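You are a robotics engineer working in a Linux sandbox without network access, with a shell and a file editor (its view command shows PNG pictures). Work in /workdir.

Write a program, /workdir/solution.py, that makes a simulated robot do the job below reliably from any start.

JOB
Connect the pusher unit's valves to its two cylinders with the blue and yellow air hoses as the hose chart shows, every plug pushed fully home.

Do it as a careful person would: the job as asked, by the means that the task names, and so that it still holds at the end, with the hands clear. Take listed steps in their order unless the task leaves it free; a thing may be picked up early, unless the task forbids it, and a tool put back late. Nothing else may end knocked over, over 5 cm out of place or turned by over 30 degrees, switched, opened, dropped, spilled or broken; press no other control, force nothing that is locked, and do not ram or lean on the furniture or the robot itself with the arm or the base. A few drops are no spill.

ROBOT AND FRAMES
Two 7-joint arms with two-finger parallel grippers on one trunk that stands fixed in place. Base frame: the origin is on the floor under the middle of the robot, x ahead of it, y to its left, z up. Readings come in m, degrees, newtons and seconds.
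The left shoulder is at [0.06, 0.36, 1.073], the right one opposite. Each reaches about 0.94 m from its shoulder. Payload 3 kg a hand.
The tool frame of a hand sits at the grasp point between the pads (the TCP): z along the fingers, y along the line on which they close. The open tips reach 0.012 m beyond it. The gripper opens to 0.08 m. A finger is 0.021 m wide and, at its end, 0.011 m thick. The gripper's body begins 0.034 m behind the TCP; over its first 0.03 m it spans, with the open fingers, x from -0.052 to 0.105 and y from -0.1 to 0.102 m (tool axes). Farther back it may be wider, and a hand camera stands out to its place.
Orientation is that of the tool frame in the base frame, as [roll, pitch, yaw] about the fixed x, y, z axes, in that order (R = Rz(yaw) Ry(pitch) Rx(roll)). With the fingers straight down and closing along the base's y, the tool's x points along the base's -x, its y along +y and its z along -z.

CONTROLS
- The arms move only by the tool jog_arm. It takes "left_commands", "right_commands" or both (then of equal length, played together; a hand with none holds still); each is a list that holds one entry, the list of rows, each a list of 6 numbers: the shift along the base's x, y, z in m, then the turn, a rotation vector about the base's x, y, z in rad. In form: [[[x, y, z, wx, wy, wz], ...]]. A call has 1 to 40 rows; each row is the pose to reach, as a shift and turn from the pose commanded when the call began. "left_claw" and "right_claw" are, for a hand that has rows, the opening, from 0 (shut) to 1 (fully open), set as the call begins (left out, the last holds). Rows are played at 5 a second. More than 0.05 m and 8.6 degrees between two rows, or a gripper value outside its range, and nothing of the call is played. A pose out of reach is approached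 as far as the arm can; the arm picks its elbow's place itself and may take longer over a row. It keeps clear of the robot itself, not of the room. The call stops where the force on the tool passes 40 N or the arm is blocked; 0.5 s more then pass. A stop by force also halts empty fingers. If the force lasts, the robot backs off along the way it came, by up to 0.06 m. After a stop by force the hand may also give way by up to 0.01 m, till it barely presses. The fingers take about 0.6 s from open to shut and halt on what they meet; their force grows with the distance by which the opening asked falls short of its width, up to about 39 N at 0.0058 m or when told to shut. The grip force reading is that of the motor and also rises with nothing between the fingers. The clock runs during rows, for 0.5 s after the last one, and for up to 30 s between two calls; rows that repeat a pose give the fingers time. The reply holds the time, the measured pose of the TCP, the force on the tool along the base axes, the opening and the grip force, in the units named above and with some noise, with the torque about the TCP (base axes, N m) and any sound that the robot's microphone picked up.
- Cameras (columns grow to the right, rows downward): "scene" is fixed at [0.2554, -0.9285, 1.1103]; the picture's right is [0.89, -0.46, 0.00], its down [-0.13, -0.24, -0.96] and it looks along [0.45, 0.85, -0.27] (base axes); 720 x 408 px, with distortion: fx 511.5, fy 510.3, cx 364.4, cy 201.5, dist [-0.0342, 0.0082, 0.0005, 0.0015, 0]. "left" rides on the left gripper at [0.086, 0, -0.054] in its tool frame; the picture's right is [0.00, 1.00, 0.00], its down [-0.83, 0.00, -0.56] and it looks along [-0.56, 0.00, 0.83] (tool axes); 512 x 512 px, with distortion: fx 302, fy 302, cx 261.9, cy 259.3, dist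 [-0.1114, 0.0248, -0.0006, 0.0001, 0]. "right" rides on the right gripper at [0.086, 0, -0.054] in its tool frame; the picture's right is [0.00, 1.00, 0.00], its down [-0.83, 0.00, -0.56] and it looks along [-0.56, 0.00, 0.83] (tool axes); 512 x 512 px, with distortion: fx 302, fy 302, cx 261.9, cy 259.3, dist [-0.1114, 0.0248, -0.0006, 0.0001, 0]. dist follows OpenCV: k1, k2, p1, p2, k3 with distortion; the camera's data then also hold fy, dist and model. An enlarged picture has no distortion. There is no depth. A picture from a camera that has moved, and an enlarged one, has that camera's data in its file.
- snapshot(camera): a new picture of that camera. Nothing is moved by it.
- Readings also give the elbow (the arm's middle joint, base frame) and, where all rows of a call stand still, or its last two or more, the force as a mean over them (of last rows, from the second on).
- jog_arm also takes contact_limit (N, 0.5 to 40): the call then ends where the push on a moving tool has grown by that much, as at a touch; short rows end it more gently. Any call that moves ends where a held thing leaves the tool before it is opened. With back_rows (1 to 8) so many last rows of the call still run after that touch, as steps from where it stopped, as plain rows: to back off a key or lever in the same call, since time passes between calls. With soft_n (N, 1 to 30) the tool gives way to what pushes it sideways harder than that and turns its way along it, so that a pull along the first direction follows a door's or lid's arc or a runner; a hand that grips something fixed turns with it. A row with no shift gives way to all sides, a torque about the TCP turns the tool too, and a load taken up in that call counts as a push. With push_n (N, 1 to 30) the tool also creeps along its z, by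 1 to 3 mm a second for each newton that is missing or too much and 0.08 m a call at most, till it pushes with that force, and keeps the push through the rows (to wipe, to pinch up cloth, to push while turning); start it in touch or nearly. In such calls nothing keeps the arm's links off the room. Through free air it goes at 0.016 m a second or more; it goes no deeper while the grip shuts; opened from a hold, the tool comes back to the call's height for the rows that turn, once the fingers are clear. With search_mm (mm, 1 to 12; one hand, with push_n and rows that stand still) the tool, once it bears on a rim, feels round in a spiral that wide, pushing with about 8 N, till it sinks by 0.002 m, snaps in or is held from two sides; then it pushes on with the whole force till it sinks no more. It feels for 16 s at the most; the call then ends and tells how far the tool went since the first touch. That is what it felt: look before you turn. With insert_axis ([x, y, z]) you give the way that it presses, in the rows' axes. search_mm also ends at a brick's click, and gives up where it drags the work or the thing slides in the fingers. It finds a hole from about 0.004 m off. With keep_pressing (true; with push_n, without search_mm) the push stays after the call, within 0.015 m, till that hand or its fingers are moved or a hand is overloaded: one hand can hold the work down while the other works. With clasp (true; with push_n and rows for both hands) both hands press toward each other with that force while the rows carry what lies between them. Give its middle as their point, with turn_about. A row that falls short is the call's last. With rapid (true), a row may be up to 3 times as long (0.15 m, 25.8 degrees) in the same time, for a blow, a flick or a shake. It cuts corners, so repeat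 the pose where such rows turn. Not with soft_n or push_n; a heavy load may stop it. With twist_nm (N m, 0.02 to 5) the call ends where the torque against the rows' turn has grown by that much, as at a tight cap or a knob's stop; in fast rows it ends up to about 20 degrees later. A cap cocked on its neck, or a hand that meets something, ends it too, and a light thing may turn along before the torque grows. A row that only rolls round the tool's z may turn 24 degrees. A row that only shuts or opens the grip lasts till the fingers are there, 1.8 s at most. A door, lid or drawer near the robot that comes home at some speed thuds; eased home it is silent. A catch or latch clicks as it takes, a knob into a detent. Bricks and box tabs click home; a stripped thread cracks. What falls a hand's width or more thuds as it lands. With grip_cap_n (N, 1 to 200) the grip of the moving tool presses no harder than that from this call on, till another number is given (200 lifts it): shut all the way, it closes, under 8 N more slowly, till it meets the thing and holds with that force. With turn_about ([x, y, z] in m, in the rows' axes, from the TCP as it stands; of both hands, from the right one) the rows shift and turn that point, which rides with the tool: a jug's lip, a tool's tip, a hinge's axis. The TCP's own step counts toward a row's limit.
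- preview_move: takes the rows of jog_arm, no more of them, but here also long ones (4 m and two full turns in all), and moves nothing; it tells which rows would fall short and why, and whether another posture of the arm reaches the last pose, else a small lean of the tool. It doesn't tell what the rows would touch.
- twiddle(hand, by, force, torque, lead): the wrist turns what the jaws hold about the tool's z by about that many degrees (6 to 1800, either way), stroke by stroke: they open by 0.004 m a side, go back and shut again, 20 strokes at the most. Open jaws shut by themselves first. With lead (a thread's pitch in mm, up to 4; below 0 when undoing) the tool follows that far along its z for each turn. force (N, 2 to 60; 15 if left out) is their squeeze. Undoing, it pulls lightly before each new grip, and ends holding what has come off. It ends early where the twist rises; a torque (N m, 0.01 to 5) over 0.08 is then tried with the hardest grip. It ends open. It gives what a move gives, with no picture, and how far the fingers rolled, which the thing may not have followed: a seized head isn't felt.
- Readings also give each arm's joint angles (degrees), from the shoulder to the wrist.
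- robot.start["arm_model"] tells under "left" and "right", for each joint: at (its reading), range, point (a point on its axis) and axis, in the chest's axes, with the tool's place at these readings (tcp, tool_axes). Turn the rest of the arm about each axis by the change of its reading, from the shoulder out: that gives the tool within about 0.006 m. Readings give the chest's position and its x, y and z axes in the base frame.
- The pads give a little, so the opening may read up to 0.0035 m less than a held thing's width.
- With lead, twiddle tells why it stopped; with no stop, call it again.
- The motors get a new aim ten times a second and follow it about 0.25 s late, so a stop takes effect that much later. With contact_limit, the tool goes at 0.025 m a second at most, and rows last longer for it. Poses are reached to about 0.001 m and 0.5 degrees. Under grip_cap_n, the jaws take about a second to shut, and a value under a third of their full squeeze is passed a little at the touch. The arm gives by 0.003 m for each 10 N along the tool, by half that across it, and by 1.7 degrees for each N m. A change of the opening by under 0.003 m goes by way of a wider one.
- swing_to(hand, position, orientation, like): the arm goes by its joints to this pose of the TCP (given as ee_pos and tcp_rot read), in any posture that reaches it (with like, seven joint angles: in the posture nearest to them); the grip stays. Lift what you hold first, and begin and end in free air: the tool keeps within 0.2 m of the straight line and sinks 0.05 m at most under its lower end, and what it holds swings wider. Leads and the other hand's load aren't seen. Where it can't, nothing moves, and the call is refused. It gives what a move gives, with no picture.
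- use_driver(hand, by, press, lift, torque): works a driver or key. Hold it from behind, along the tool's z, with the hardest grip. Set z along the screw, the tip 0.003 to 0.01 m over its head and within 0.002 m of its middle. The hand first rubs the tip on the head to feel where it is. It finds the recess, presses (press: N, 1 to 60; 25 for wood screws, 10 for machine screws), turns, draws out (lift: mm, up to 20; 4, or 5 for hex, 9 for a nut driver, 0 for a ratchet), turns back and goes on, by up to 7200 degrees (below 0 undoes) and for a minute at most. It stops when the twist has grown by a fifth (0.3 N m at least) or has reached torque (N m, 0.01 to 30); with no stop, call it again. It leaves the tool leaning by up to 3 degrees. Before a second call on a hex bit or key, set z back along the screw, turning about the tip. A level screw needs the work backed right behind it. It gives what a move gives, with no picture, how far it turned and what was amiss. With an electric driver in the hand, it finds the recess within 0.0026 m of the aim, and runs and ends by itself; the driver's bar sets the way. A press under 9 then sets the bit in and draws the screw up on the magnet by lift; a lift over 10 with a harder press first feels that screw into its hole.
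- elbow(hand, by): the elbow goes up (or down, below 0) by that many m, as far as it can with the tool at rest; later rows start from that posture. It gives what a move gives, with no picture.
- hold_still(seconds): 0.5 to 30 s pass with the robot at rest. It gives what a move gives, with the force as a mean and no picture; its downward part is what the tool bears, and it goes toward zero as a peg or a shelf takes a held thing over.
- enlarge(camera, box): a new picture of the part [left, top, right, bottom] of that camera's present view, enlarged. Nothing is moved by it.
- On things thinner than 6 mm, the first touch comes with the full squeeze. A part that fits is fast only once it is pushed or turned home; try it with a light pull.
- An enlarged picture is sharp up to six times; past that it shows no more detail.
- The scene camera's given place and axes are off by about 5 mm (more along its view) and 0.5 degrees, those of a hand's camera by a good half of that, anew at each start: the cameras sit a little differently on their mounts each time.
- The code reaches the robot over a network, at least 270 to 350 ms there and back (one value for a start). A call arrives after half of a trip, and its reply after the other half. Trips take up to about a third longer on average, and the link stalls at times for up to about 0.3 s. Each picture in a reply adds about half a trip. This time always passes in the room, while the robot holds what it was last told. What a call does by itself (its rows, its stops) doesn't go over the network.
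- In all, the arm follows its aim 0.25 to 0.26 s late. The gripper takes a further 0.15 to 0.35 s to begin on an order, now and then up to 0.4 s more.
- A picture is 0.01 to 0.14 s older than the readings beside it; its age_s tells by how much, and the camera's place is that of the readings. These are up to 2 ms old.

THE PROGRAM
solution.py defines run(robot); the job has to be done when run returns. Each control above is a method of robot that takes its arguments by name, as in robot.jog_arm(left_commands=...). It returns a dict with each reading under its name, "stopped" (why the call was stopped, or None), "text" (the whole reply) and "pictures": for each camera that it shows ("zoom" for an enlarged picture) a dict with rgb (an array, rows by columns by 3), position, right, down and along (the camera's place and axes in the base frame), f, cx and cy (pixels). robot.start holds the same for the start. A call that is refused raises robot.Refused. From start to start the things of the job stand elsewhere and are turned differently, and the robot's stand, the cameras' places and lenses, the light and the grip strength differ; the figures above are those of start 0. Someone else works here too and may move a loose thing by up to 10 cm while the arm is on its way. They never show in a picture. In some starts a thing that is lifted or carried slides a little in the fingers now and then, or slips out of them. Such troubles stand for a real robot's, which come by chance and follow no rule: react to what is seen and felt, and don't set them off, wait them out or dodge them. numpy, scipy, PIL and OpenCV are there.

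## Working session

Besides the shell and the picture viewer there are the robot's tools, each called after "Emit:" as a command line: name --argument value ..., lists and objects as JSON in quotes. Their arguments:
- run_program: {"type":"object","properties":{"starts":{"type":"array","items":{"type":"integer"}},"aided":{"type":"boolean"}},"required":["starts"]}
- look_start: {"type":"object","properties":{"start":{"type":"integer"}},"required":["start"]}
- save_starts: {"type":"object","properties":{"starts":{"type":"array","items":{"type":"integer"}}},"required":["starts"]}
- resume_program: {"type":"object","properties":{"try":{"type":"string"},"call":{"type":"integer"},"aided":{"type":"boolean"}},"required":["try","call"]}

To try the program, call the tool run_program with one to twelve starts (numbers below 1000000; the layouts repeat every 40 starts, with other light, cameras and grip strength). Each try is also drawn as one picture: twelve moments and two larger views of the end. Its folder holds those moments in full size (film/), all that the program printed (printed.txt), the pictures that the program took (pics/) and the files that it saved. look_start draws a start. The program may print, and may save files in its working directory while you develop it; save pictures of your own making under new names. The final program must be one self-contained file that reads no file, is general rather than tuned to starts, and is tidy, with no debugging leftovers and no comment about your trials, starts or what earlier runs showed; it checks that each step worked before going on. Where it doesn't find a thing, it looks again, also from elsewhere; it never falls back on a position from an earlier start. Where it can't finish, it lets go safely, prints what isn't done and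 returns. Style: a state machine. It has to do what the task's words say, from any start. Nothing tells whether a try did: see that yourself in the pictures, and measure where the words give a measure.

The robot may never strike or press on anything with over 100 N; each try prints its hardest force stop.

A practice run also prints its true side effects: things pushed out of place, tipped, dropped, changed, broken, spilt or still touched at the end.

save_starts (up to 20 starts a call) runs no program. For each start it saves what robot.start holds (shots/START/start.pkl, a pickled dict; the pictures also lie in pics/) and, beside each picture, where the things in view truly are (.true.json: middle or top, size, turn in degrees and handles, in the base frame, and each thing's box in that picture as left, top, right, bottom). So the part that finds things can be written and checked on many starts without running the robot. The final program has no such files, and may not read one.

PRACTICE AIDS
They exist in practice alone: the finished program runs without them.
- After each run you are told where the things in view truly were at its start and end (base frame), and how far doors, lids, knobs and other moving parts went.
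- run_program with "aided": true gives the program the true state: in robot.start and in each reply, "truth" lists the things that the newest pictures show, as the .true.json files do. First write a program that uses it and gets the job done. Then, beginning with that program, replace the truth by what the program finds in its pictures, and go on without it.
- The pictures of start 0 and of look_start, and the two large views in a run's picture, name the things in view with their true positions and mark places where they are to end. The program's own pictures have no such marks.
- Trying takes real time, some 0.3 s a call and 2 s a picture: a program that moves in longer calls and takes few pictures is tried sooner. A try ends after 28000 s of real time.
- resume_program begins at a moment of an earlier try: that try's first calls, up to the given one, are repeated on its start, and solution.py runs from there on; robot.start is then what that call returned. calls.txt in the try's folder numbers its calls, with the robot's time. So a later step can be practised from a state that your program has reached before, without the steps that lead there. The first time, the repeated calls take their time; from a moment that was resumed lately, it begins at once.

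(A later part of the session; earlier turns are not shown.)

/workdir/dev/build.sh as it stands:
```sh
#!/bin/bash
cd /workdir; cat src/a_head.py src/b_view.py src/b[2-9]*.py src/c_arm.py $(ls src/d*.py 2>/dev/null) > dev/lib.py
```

View /workdir/dev/m.png

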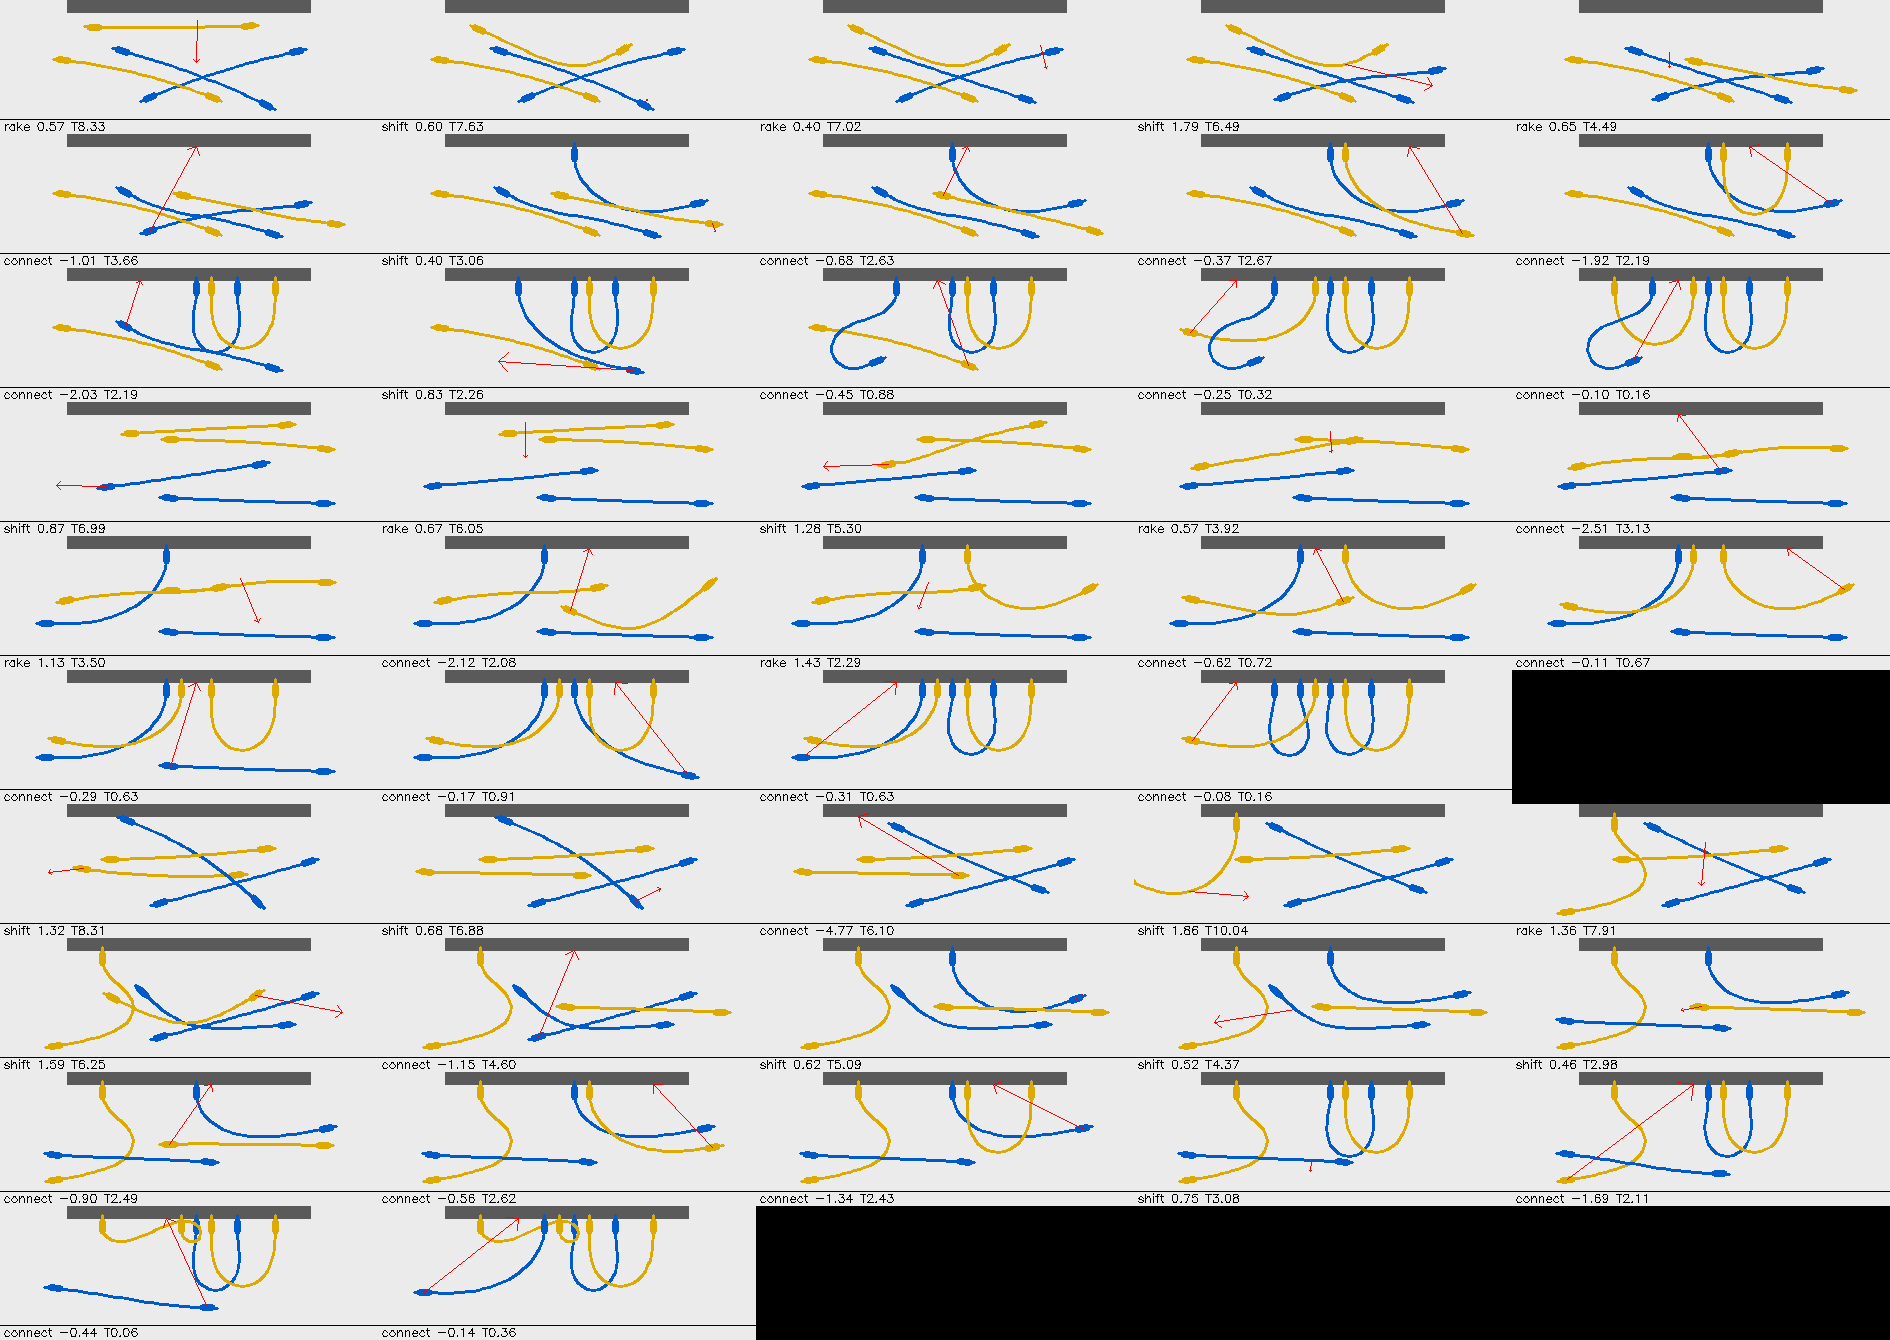

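View /workdir/dev/m0.png

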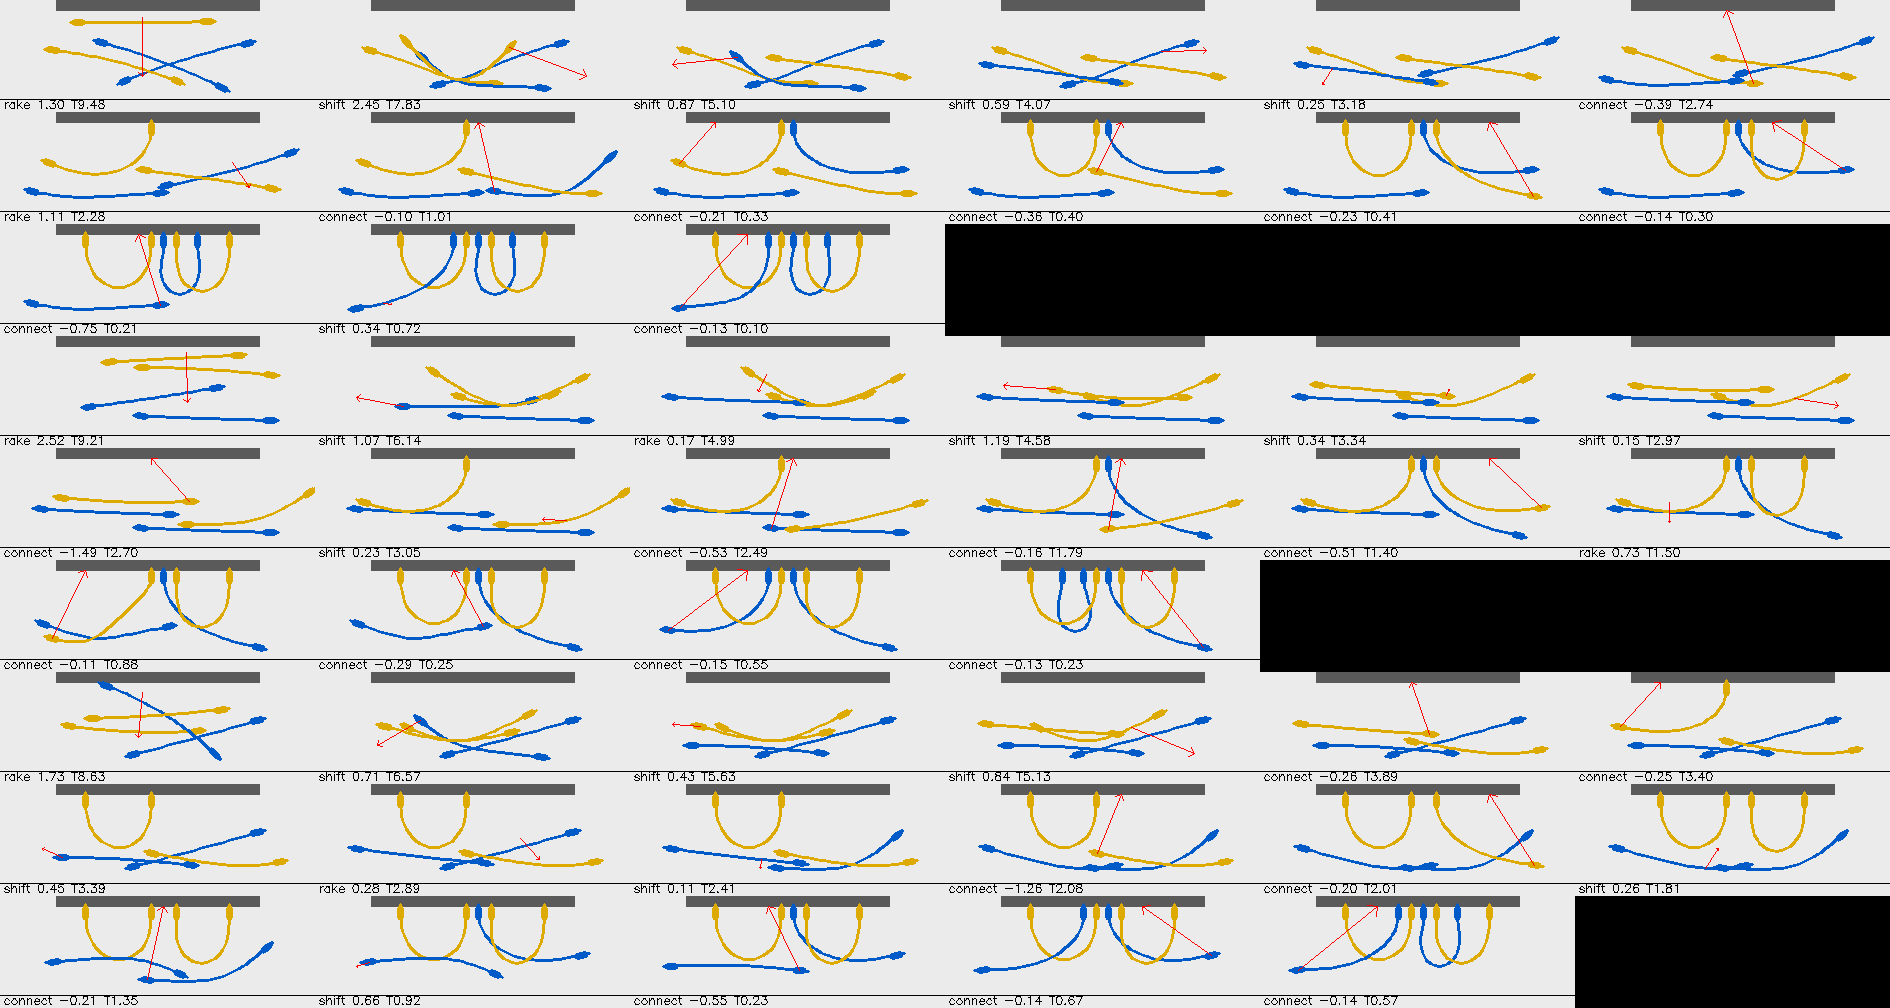

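```bash
cd /workdir && ls -la . src dev && wc -l src/*.py && cat dev/mk.sh dev/ed.py dev/hook.py
```

```text
.:
total 108
drwxr-xr-x  8 agent agent  4096 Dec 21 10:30 .
drwxr-xr-x 22 root  root   4096 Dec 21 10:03 ..
drwxr-xr-x  2 agent agent  4096 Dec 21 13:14 dev
drwxr-xr-x  2 agent agent  4096 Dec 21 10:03 pics
drwxr-xr-x 26 agent agent  4096 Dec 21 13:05 runs
drwxr-xr-x 42 agent agent  4096 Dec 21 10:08 shots
-rw-r--r--  1 agent agent 75833 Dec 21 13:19 solution.py
drwxr-xr-x  2 agent agent  4096 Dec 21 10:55 src
drwxr-xr-x  3 agent agent  4096 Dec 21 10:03 start0

dev:
total 3136
drwxr-xr-x 2 agent agent    4096 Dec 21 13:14 .
drwxr-xr-x 8 agent agent    4096 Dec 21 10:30 ..
-rw-r--r-- 1 agent agent    1378 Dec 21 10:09 base.py
-rwxr-xr-x 1 agent agent     126 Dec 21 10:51 build.sh
-rw-r--r-- 1 agent agent    1734 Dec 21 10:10 cam.py
-rw-r--r-- 1 agent agent    1261 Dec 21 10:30 collect.py
-rw-r--r-- 1 agent agent     279 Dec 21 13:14 ed.py
-rw-r--r-- 1 agent agent     749 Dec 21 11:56 fitv.py
-rw-r--r-- 1 agent agent    3172 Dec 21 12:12 hook.py
-rw-r--r-- 1 agent agent    1373 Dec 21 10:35 io_.py
-rw-r--r-- 1 agent agent     536 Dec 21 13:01 lg.py
-rw-r--r-- 1 agent agent   72661 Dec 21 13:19 lib.py
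-rw-r--r-- 1 agent agent    1858 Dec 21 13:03 logv.py
-rw-r--r-- 1 agent agent  141496 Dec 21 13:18 m.png
-rw-r--r-- 1 agent agent  123997 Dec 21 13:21 m0.png
-rw-r--r-- 1 agent agent  119938 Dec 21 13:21 m1.png
-rw-r--r-- 1 agent agent 2638477 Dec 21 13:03 m2.png
-rw-r--r-- 1 agent agent     199 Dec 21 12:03 mk.sh
-rw-r--r-- 1 agent agent     459 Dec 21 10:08 mont.py
-rw-r--r-- 1 agent agent     839 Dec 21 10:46 probe.py
-rw-r--r-- 1 agent agent     749 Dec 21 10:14 show.py
-rw-r--r-- 1 agent agent     423 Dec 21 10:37 t1.py
-rw-r--r-- 1 agent agent     889 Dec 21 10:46 t2.py
-rw-r--r-- 1 agent agent     937 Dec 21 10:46 t3.py
-rw-r--r-- 1 agent agent    1397 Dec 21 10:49 t4.py
-rw-r--r-- 1 agent agent    1481 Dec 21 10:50 t5.py
-rw-r--r-- 1 agent agent    4302 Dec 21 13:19 t6.py
-rw-r--r-- 1 agent agent     749 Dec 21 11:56 t7.py
-rw-r--r-- 1 agent agent    2567 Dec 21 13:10 t8.py

src:
total 96
drwxr-xr-x 2 agent agent  4096 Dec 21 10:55 .
drwxr-xr-x 8 agent agent  4096 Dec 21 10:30 ..
-rw-r--r-- 1 agent agent  3210 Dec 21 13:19 a_head.py
-rw-r--r-- 1 agent agent 18476 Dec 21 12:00 b2_hoses.py
-rw-r--r-- 1 agent agent  4816 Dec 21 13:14 b3_bench.py
-rw-r--r-- 1 agent agent 21347 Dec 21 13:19 b4_plan.py
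-rw-r--r-- 1 agent agent  8444 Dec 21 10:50 b_view.py
-rw-r--r-- 1 agent agent  4112 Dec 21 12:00 c_arm.py
-rw-r--r-- 1 agent agent 12256 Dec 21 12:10 d_job.py
   95 src/a_head.py
  337 src/b2_hoses.py
   86 src/b3_bench.py
  358 src/b4_plan.py
  168 src/b_view.py
   99 src/c_arm.py
  273 src/d_job.py
 1416 total
#!/bin/bash
cd /workdir; bash dev/build.sh; cat dev/lib.py dev/hook.py > solution.py; python3 -c "import ast;ast.parse(open('solution.py').read())"; python3 -m pyflakes dev/lib.py 2>/dev/null
exit 0
def sub(f,*pairs):
    s=open(f).read()
    for a,b in pairs:
        assert s.count(a)==1,(f,a,s.count(a)); s=s.replace(a,b)
    open(f,'w').write(s)
def between(f,a,b,new):
    s=open(f).read(); i=s.index(a); j=s.index(b,i) if b else len(s); open(f,'w').write(s[:i]+new+s[j:])


import pickle as _pk, time as _tm
_np=lambda a,d=4: np.round(np.asarray(a,float),d).tolist()
_LOG=[]; _SHORT=[]; _N=[0]
def _say(*a):
    with open('log.txt','a') as f: print(*a,file=f)
_play=Arm.play
def _play2(self,rows,**o):
    r=_play(self,rows,**o); rp=self.reply; _N[0]+=1
    _say('   play',_N[0],len(rows),'->',_np(rows[-1][:3]),_np(rows[-1][3:],1),'at',_np(self.pose[:3]),_np(self.pose[3:],1),'w',self.width,'F',rp[self.side+'_wrist_force'],o,'t',rp['clock'],(rp['stopped'] or '')[:110],rp.get('heard',''))
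    return r
Arm.play=_play2
_view=Arm.view; _VIEWS=[]
def _view2(self,picture,hide_hand=True):
    v=_view(self,picture,hide_hand); _N[0]+=1; _VIEWS.append(dict(K=v.K,dist=v.dist,cam=(v.camera.p,v.camera.R),tool=(v.tool.p,v.tool.R),width=self.width,hide=hide_hand,gains=self.gains)); _say('   view',len(_VIEWS)-1,'call',_N[0]); return v
Arm.view=_view2
_fit=fit_plug
def fit_plug(views,plug,*a,**k):
    r=_fit(views,plug,*a,**k)
    if len(views)==1:
        _say('   fit: d',_np(1000*plug.frame.inner(r.front),1),'tip',_np(1000*(plug.frame.inner(r.along(STEM))-[STEM,0,0]),1),'dh %.1f dp %.1f q %.2f'%(wrap(r.heading-plug.heading),r.pitch-plug.pitch,r.quality))
        _LOG.append(('fit',len(_VIEWS)-1,vars(plug).copy(),vars(r).copy()))
    return r
_fith=fit_held_plug
def fit_held_plug(view,plug):
    r=_fith(view,plug)
    _say('   held: d',_np(1000*plug.frame.inner(r.front),1),'tip',_np(1000*(plug.frame.inner(r.along(STEM))-[STEM,0,0]),1),'dp %.1f q %.2f'%(r.pitch-plug.pitch,r.quality))
    _LOG.append(('fit',len(_VIEWS)-1,vars(plug).copy(),vars(r).copy()))
    return r
MOST_STEPS=28
def _hd(h): return dict(plugs=[p and vars(p).copy() for p in h.plugs],path=h.path,cost=h.cost,doubtful=h.doubtful,burdens=[(a,c) for a,_,c in h.burdens])
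def _run(self):
    state=self.prepare; t0=_tm.time()
    try:
        while state:
            name=state.__name__; _say(name,'(call %d)'%_N[0]); c=_tm.process_time(); nxt=state()
            if name=='calibrate': _say('   unit',_np(self.arm.work.p),_np(self.arm.camera_error.p))
            if name=='survey':
                _say('   hoses',[(h.colour,h.ports,int(h.cost),h.doubtful,all(h.plugs)) for h in self.hoses],'cpu %.1f'%(_tm.process_time()-c))
                _LOG.append(('survey',len(_VIEWS),[_hd(h) for h in self.hoses],set(self.latched)))
                if nxt==self.survey: _SHORT.append('?')
            if name=='plan' and nxt==self.approach:
                s=self.step; _say('   step',s.kind,s.hose.colour,s.hose.ports,s.node,_np(s.grip,3),s.goal is not None and _np(s.goal,3),s.port,'%.2f'%s.worth,'cpu %.1f'%(_tm.process_time()-c))
                _LOG.append(('step',s.kind,[i for i,h in enumerate(self.hoses) if h is s.hose][0],s.node,s.grip.copy(),s.goal,s.port,s.worth))
                _SHORT.append(' '+(s.kind if s.kind!='connect' else s.port.replace('pusher ','').replace(' ','')))
            if nxt and nxt.__name__ in('set_back','take_back','withdraw') : _SHORT.append('[%s>%s]'%(name,nxt.__name__[:4]))
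            state=nxt
    finally:
        _pk.dump((_LOG,_VIEWS),open('log.pkl','wb'))
        print(''.join(_SHORT),'| real %.0f'%(_tm.time()-t0))
Job.run=_run
```

```bash
cd /workdir && cat src/a_head.py src/c_arm.py src/d_job.py
```

```text
"""Connects the pusher unit's valves to its cylinders with the four air hoses.

The right arm does the work and its hand camera does the looking; the left arm
stands aside. All planning is done in the unit's own frame, which is found from
the eight coloured port rings: the origin is in the middle of the row of ports,
x points into the ports, y along the row to the left, z up.
"""
from dataclasses import dataclass
from itertools import combinations

import cv2
import numpy as np
from scipy.ndimage import minimum_filter1d
from scipy.optimize import least_squares
from scipy.spatial import cKDTree
from scipy.spatial.transform import Rotation

BLUE, YELLOW = 0, 1

# The unit's ports: place along the row (m) and colour.
PORTS = {
    "pusher 1 BACK": (0.205, YELLOW), "pusher 1 OUT": (0.115, BLUE),
    "1A": (0.054, BLUE), "1B": (0.018, YELLOW), "2A": (-0.018, BLUE), "2B": (-0.054, YELLOW),
    "pusher 2 OUT": (-0.115, BLUE), "pusher 2 BACK": (-0.205, YELLOW),
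}
# The hose chart: from valve to cylinder.
CHART = [("1A", "pusher 1 OUT"), ("1B", "pusher 1 BACK"), ("2A", "pusher 2 OUT"), ("2B", "pusher 2 BACK")]
VALVES = [valve for valve, _ in CHART]
PARTNER = {a: b for pair in CHART for a, b in (pair, pair[::-1])}

TABLE = -0.035                  # the table top in the unit's frame
RING_R = 0.0085
BARREL_R, BARREL, SHOULDER, NECK_R, STEM = 0.007, 0.030, 0.024, 0.0045, 0.013
TUBE_R, TUBE = 0.0025, 0.342    # the tube runs from one barrel's back to the other's
SHOULDER_PLACE = np.array([0.06, -0.36, 1.073])     # of the right arm, in the base frame


# ---------------------------------------------------------------- geometry

def turn(axis, degrees):
    return Rotation.from_euler(axis, degrees, degrees=True).as_matrix()


def hand_axes(yaw, tilt=0.0):
    """Tool axes with the fingers down and tipped forward by tilt, the camera behind them."""
    return np.stack([-direction(yaw, tilt), direction(yaw + 90.0, 0.0 * tilt), direction(yaw, tilt - 90.0)], -1)


def direction(heading, pitch=0.0):
    h, p = np.broadcast_arrays(np.radians(heading), np.radians(pitch))
    return np.stack([np.cos(p) * np.cos(h), np.cos(p) * np.sin(h), np.sin(p)], -1)


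def wrap(degrees):
    return (degrees + 180.0) % 360.0 - 180.0


def box_corners(x, y, z):
    return np.array([[a, b, c] for a in x for b in y for c in z], float)


def port_place(name):
    return np.array([0.0, PORTS[name][0], 0.0])


@dataclass
class Frame:
    """A place and axes, given in an outer frame."""
    p: np.ndarray
    R: np.ndarray

    def outer(self, points):
        return points @ self.R.T + self.p

    def inner(self, points):
        return (points - self.p) @ self.R

    def __matmul__(self, other):
        return Frame(self.outer(other.p), self.R @ other.R)

    def inverse(self):
        return Frame(-self.p @ self.R, self.R.T)


IDENTITY = Frame(np.zeros(3), np.eye(3))


def tool_frame(reply, side="right"):
    return Frame(np.array(reply[side + "_ee_pos"], float), turn("xyz", reply[side + "_tcp_rot"]))


def camera_frame(picture):
    u, _, vt = np.linalg.svd(np.array([picture["right"], picture["down"], picture["along"]], float).T)
    return Frame(np.array(picture["position"], float), u @ vt)



# ---------------------------------------------------------------- the arm

def hand_frame(pose):
    return Frame(np.asarray(pose[:3], float), hand_axes(pose[3], pose[4]))


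class Arm:
    """Moves one arm to hand poses (x, y, z, yaw, tilt) in the work frame, and takes its camera's pictures."""

    def __init__(self, robot, side):
        self.robot, self.side = robot, side
        self.reply = robot.start
        self.work = IDENTITY
        self.mount = tool_frame(robot.start, side).inverse() @ camera_frame(robot.start["pictures"][side])
        self.camera_error = IDENTITY
        self.gains = None
        self.heard = []

    @property
    def frame(self):
        return self.work.inverse() @ tool_frame(self.reply, self.side)

    @property
    def pose(self):
        frame = self.frame
        yaw = np.degrees(np.arctan2(-frame.R[0, 1], frame.R[1, 1]))
        fingers = frame.R[:, 2]
        return np.r_[frame.p, yaw, np.degrees(np.arctan2(fingers @ direction(yaw), -fingers[2]))]

    @property
    def width(self):
        return self.reply[self.side + "_width"]

    def play(self, rows, **options):
        """One call through these poses; False if it was stopped."""
        here = tool_frame(self.reply, self.side)
        frames = [self.work @ hand_frame(row) for row in rows]
        offsets = [np.r_[frame.p - here.p, Rotation.from_matrix(frame.R @ here.R.T).as_rotvec()].tolist()
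                   for frame in frames]
        self.reply = self.robot.jog_arm(**{self.side + "_commands": [offsets]}, **options)
        self.heard.append(str(self.reply.get("heard", "")))
        return not self.reply["stopped"]

    def move(self, *poses, step=0.04, rest=1, **options):
        """Goes through the poses; False if it was stopped or fell short."""
        rows = [self.pose]
        for pose in np.array(poses, float):
            change = pose - rows[-1]
            count = max(np.linalg.norm(change[:3]) / step, np.linalg.norm(change[3:]) / 7.5, 1)
            rows += list(np.linspace(rows[-1], pose, int(np.ceil(count)) + 1)[1:])
        goal = rows[-1]
        rows = rows[1:] + [goal] * rest
        while rows:
            turned = np.abs(np.array(rows[:40])[:, 3] - self.pose[3]) > 150
            count = turned.argmax() if turned.any() else 40
            if not self.play(rows[:count], **options):
                return False
            rows = rows[count:]
        miss = np.abs(self.pose - goal)
        return miss[:3].max() < 0.008 and miss[3:].max() < 4

    def settle(self, pose, **options):
        """Goes to the pose and takes out what is left of the error."""
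        for _ in range(3):
            if not self.move(pose, step=0.01, rest=2, **options):
                return False
            if np.abs(self.pose - pose)[:3].max() < 0.0005:
                break
        return True

    def set_opening(self, opening):
        self.play([self.pose] * 4, **self.claw(opening))

    def claw(self, opening):
        return {self.side + "_claw": opening / 0.08}

    def view(self, picture, hide_hand=True):
        given = self.work.inverse() @ camera_frame(picture)
        view = View(picture, given @ self.camera_error, given @ self.mount.inverse())
        if hide_hand:
            view.hide_hand(self.width)
        if self.gains is None:
            self.gains = colour_gains(view)
        view.classify(self.gains)
        return view

    def look(self):
        return self.view(self.robot.snapshot(camera=self.side)["pictures"][self.side])

    def look_at(self, point, radius, hide_hand=True):
        """An enlarged picture of what lies within this radius of the point."""
        lens = self.robot.start["pictures"][self.side]
        whole = View(lens, self.frame @ self.mount @ self.camera_error, self.frame)
        half = radius / whole.pixel_size(point)
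        middle = np.clip(whole.project(point), half, np.array(whole.rgb.shape[1::-1]) - half - 1)
        box = [int(round(edge)) for edge in np.r_[middle - half, middle + half]]
        return self.view(self.robot.enlarge(camera=self.side, box=box)["pictures"]["zoom"], hide_hand)


# ---------------------------------------------------------------- the job

PARKED = (0.35, 0.5, 1.12, 0, 0)                # the left hand, in the base frame
SEARCH_POSES = [(0.62, -0.15, 1.0, 0, 5), (0.55, -0.15, 1.08, 0, 5), (0.58, -0.32, 1.05, 0, 5),
                (0.58, 0.02, 1.05, 0, 5), (0.48, -0.15, 1.08, 0, 15)]
CALIBRATION_POSES = [(-0.08, 0.10, 0.10, 0, 28), (-0.09, 0.06, 0.11, -45, 12), (-0.09, -0.06, 0.11, 45, 12),
                     (-0.08, -0.10, 0.10, 0, 28), (-0.07, 0, 0.14, 0, -12)]
SURVEY_POSES = np.array([(-0.17, -0.22, 0.235, 0, 0), (-0.10, -0.08, 0.21, 0, -15),
                         (-0.10, 0.08, 0.21, 0, -15), (-0.17, 0.22, 0.235, 0, 0)])
TRAVEL_HEIGHT = 0.11
MOST_STEPS = 45


class Job:
    """The state machine: each state is a method that returns the next one, or None at the end."""

    def __init__(self, robot):
        self.robot = robot
        self.arm = Arm(robot, "right")
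        self.rng = np.random.default_rng(0)
        self.search_poses = list(SEARCH_POSES)
        self.latched = set()        # ports whose plug has gone home and withstood a pull
        self.setbacks = []          # steps that went wrong
        self.steps = self.tidied = self.relooks = self.attempts = 0
        self.hoses, self.bench, self.step = [], None, None
        self.held = None            # the gripped plug, in the tool frame

    def run(self):
        state = self.prepare
        while state:
            state = state()

    # ---- looking

    def prepare(self):
        Arm(self.robot, "left").move(PARKED)
        return self.find_unit

    def find_unit(self):
        arm = self.arm
        arm.work = IDENTITY
        if not self.search_poses:
            return self.finish
        arm.move(self.search_poses.pop(0), **arm.claw(0.08))
        unit = find_port_row(arm.look())
        if unit is None or np.linalg.norm(unit.p - arm.frame.p) > 0.45:
            return self.find_unit
        arm.work = unit
        return self.calibrate

    def calibrate(self):
        """Measures the unit's place and the camera's mounting from several close views of the port rings."""
        arm, sightings = self.arm, []
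        for pose in CALIBRATION_POSES:
            arm.move(pose, rest=2)
            view = arm.look()
            sightings += [(view, name, ring_middle(view, IDENTITY, name)) for name in PORTS]
        sightings = [sighting for sighting in sightings if sighting[2] is not None]
        if len(sightings) < 14:
            return self.find_unit
        unit, error, miss = calibrate(sightings, IDENTITY)
        if miss > 0.6:
            return self.find_unit
        arm.work, arm.camera_error = arm.work @ unit, error
        return self.survey

    def survey(self):
        """Looks over the whole table, from other places each time it has to look again."""
        arm, views = self.arm, []
        poses = SURVEY_POSES + self.rng.uniform(-1, 1, SURVEY_POSES.shape) * [0.03, 0.04, 0.02, 15, 0] * (self.relooks > 0)
        for pose in poses[::1 if arm.pose[1] < 0 else -1]:
            arm.move(pose, **arm.claw(0.08))
            views.append(arm.look())
        self.bench = Bench(views, arm.work.inner(SHOULDER_PLACE), self.latched)
        self.hoses = find_hoses(views, self.bench, self.latched)
        filled = [port for hose in self.hoses for port in hose.ports if port]
        clear = len(self.hoses) == 4 and all(all(hose.plugs) for hose in self.hoses) and self.latched <= set(filled)
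        if not clear and self.relooks < 1:
            self.relooks += 1
            return self.survey
        self.relooks = 0
        self.latched &= set(filled)
        return self.plan

    def plan(self):
        self.steps += 1
        self.attempts = 0
        if all(set(hose.ports) <= self.latched for hose in self.hoses) or self.steps > MOST_STEPS:
            return self.finish
        for hose in self.hoses:
            for plug, node in zip(hose.plugs, GRIP_NODES):
                if plug and plug.port and plug.port not in self.latched:
                    grip = np.r_[plug.along(-GRIP_BACK)[0], PORTS[plug.port][0], touch_height(TILT) - TABLE - BARREL_R, 0, TILT]
                    self.step = Step("reseat", hose, node, grip, port=plug.port)
                    return self.approach
        self.step = Planner(self.bench, self.hoses, self.setbacks, self.rng).choose(self.tidied)
        if self.step is None:
            self.relooks = 1
            return self.survey
        self.tidied = 0 if self.step.kind == "connect" else self.tidied + 1
        return self.approach

    # ---- taking hold

    def approach(self):
        """Hovers over the grip and checks that the hose still lies there."""
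        arm, step = self.arm, self.step
        hover = at_height(step.grip, step.grip[2] + 0.05)
        if not (arm.move(at_height(hover, TRAVEL_HEIGHT), **arm.claw(0.0 if step.kind == "rake" else GAP), rest=0)
                and arm.move(hover, rest=2, step=0.02)):
            return self.set_back
        if step.kind == "connect":
            seen = step.hose.plugs[GRIP_NODES.index(step.node)]
            view = arm.look_at(seen.along(-0.012), 0.035)
            lying = Plug(seen.colour, np.r_[seen.front[:2], TABLE + BARREL_R], seen.heading)
            plug = fit_plug([view], lying, (0.003, 0.002, 0, 5, 0), band=0.002)
            if plug.quality < 0.45 or np.linalg.norm(plug.front - lying.front) > 0.009:
                return self.set_back
            step.grip = table_poses(plug.along(-GRIP_BACK), step.grip[3] + wrap(plug.heading - step.grip[3]), TILT)
            if self.bench.hand_margin(step.grip) < -0.004:
                return self.set_back
        elif not still_there(arm.look(), step.hose, step.node):
            return self.set_back
        return self.descend

    def descend(self):
        """Brings the fingers down round the hose; the table has to be felt where it is expected."""
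        arm, grip = self.arm, self.step.grip
        if not arm.settle(at_height(grip, grip[2] + 0.017), contact_limit=6):
            return self.set_back
        if grip[2] > touch_height(grip[4]) + 0.002:
            return self.grip if arm.settle(grip, contact_limit=5) else self.set_back
        arm.move(at_height(grip, grip[2] + 0.004), at_height(grip, grip[2] - 0.005), step=0.0015, contact_limit=4)
        touch = arm.pose[2]
        if abs(touch - grip[2]) > 0.0025:
            return self.set_back
        self.step.grip = at_height(grip, touch + (0.0015 if self.step.kind == "rake" else 0.0006))
        arm.move(self.step.grip, rest=0)
        return self.rake if self.step.kind == "rake" else self.grip

    def grip(self):
        arm, step = self.arm, self.step
        on_plug = step.node in GRIP_NODES
        arm.set_opening(0.0 if on_plug else 0.001)
        if not (0.0108 < arm.width < 0.0145 if on_plug else 0.002 < arm.width < 0.0065):
            return self.set_back
        if step.kind == "shift":
            return self.shift
        height = 0.0 if step.kind == "reseat" else TABLE + BARREL_R
        front = np.r_[arm.pose[:2], height] + GRIP_BACK * direction(arm.pose[3])
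        self.held = Plug(step.hose.colour, front, arm.pose[3]).moved(arm.frame.inverse())
        return self.insert if step.kind == "reseat" else self.carry

    def lead(self, goal, lowest):
        """Carries what is held over to the goal, as low as the things on the way allow."""
        start = self.arm.pose
        for z in np.arange(lowest, 0.075, 0.005):
            way = np.linspace(at_height(start, z), at_height(goal, z), 30)
            if self.bench.hand_margin(way).min() > 0:
                break
        return self.arm.move(way[0], way[-1], step=0.015, rest=0, contact_limit=10)

    # ---- tidying

    def rake(self):
        swept = self.arm.move(at_height(self.step.goal, self.step.grip[2]), step=0.01, contact_limit=8)
        return self.release if swept else self.set_back

    def shift(self):
        if not self.lead(self.step.goal, TABLE + 0.035):
            self.setbacks.append(self.step)
        return self.set_down

    def set_down(self):
        """Lowers what is held till it meets the table or whatever lies there."""
        pose = self.arm.pose
        if self.arm.width > 0.002:
            self.arm.move(at_height(pose, touch_height(pose[4]) + 0.0015), step=0.004, contact_limit=4)
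        return self.release

    # ---- connecting

    def pose_for(self, front):
        """The hand pose that holds the plug level, facing the unit, with its front at this place."""
        plug = self.held.moved(hand_frame((0, 0, 0, 0, TILT)))
        tilt = np.clip(TILT - plug.pitch, TILT - 2, TILT + 9)
        plug = self.held.moved(hand_frame((0, 0, 0, 0, tilt)))
        return np.r_[front - plug.along(STEM) + [STEM, 0, 0], 0, tilt]

    def carry(self):
        lined_up = self.pose_for(port_place(self.step.port) - [STANDOFF, 0, 0])
        return self.inspect if self.lead(lined_up, 0.035) else self.take_back

    def inspect(self):
        """Looks how the plug sits between the fingers now."""
        arm = self.arm
        if not arm.move(self.pose_for(port_place(self.step.port) + [-0.022, 0, 0.012]), step=0.01, contact_limit=8):
            return self.take_back
        expected = self.held.moved(arm.frame)
        view = arm.look_at(expected.along(-0.014), 0.02, hide_hand=False)
        plug = fit_held_plug(view, expected)
        self.held = plug.moved(arm.frame.inverse())
        standard = self.held.moved(hand_frame((0, 0, 0, 0, TILT)))
        if plug.quality < 0.35 or not -12 < standard.pitch < 6 or standard.front[0] < 0.0145 or arm.width < 0.0108:
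            return self.take_back
        return self.insert

    def insert(self):
        arm, port = self.arm, port_place(self.step.port)
        self.attempts += 1
        if self.step.kind == "connect" and not arm.settle(self.pose_for(port - [STEM + 0.004, 0, 0]), contact_limit=5):
            return self.withdraw
        arm.heard.clear()
        arm.move(self.pose_for(port + [0.009, 0, 0]), step=0.0012, contact_limit=17)
        snapped = any("snap" in sound for sound in arm.heard)
        short = -self.held.moved(arm.frame).front[0]
        return self.test_hold if snapped or short < 0.002 else self.withdraw

    def test_hold(self):
        """A plug that is home withstands a light pull."""
        arm = self.arm
        home = arm.pose
        arm.move(home - [0.008, 0, 0, 0, 0], step=0.001, contact_limit=6)
        if not arm.reply["stopped"] or home[0] - arm.pose[0] > 0.003 or arm.width < 0.0108:
            return self.withdraw
        self.latched.add(self.step.port)
        return self.release

    def withdraw(self):
        """Draws a plug that has not gone home back from its port."""
        arm = self.arm
        if not arm.move(arm.pose * [0, 1, 1, 1, 1] + [-0.022 - GRIP_BACK, 0, 0, 0, 0], step=0.002, contact_limit=8):
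            return self.set_back
        if self.step.kind == "reseat":
            self.step.kind, self.step.grip = "connect", table_poses(np.array([-0.1, arm.pose[1]]), 0.0, TILT)
        return self.inspect if self.attempts < 3 else self.take_back

    def take_back(self):
        """Lays the plug down where it was picked up."""
        self.setbacks.append(self.step)
        if self.arm.width > 0.002:
            self.lead(self.step.grip, 0.035)
        return self.set_down

    # ---- letting go

    def set_back(self):
        self.setbacks.append(self.step)
        return self.release

    def release(self):
        arm = self.arm
        if self.step.kind != "rake" and arm.width < GAP - 0.003:
            arm.set_opening(GAP)
        pose = arm.pose
        if self.step.kind == "rake":
            pose[:2] += 0.008 * direction(pose[3])[:2]
        arm.move(pose, at_height(pose, max(pose[2], TRAVEL_HEIGHT)), step=0.015, rest=0)
        return self.survey

    def finish(self):
        joined = [set(hose.ports) for hose in self.hoses]
        missing = [pair for pair in CHART if set(pair) not in joined or not set(pair) <= self.latched]
        for pair in missing:
            print("Not done: the hose from %s to %s." % pair)
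        if not missing:
            print("All four hoses are connected.")


def run(robot):
    Job(robot).run()
```

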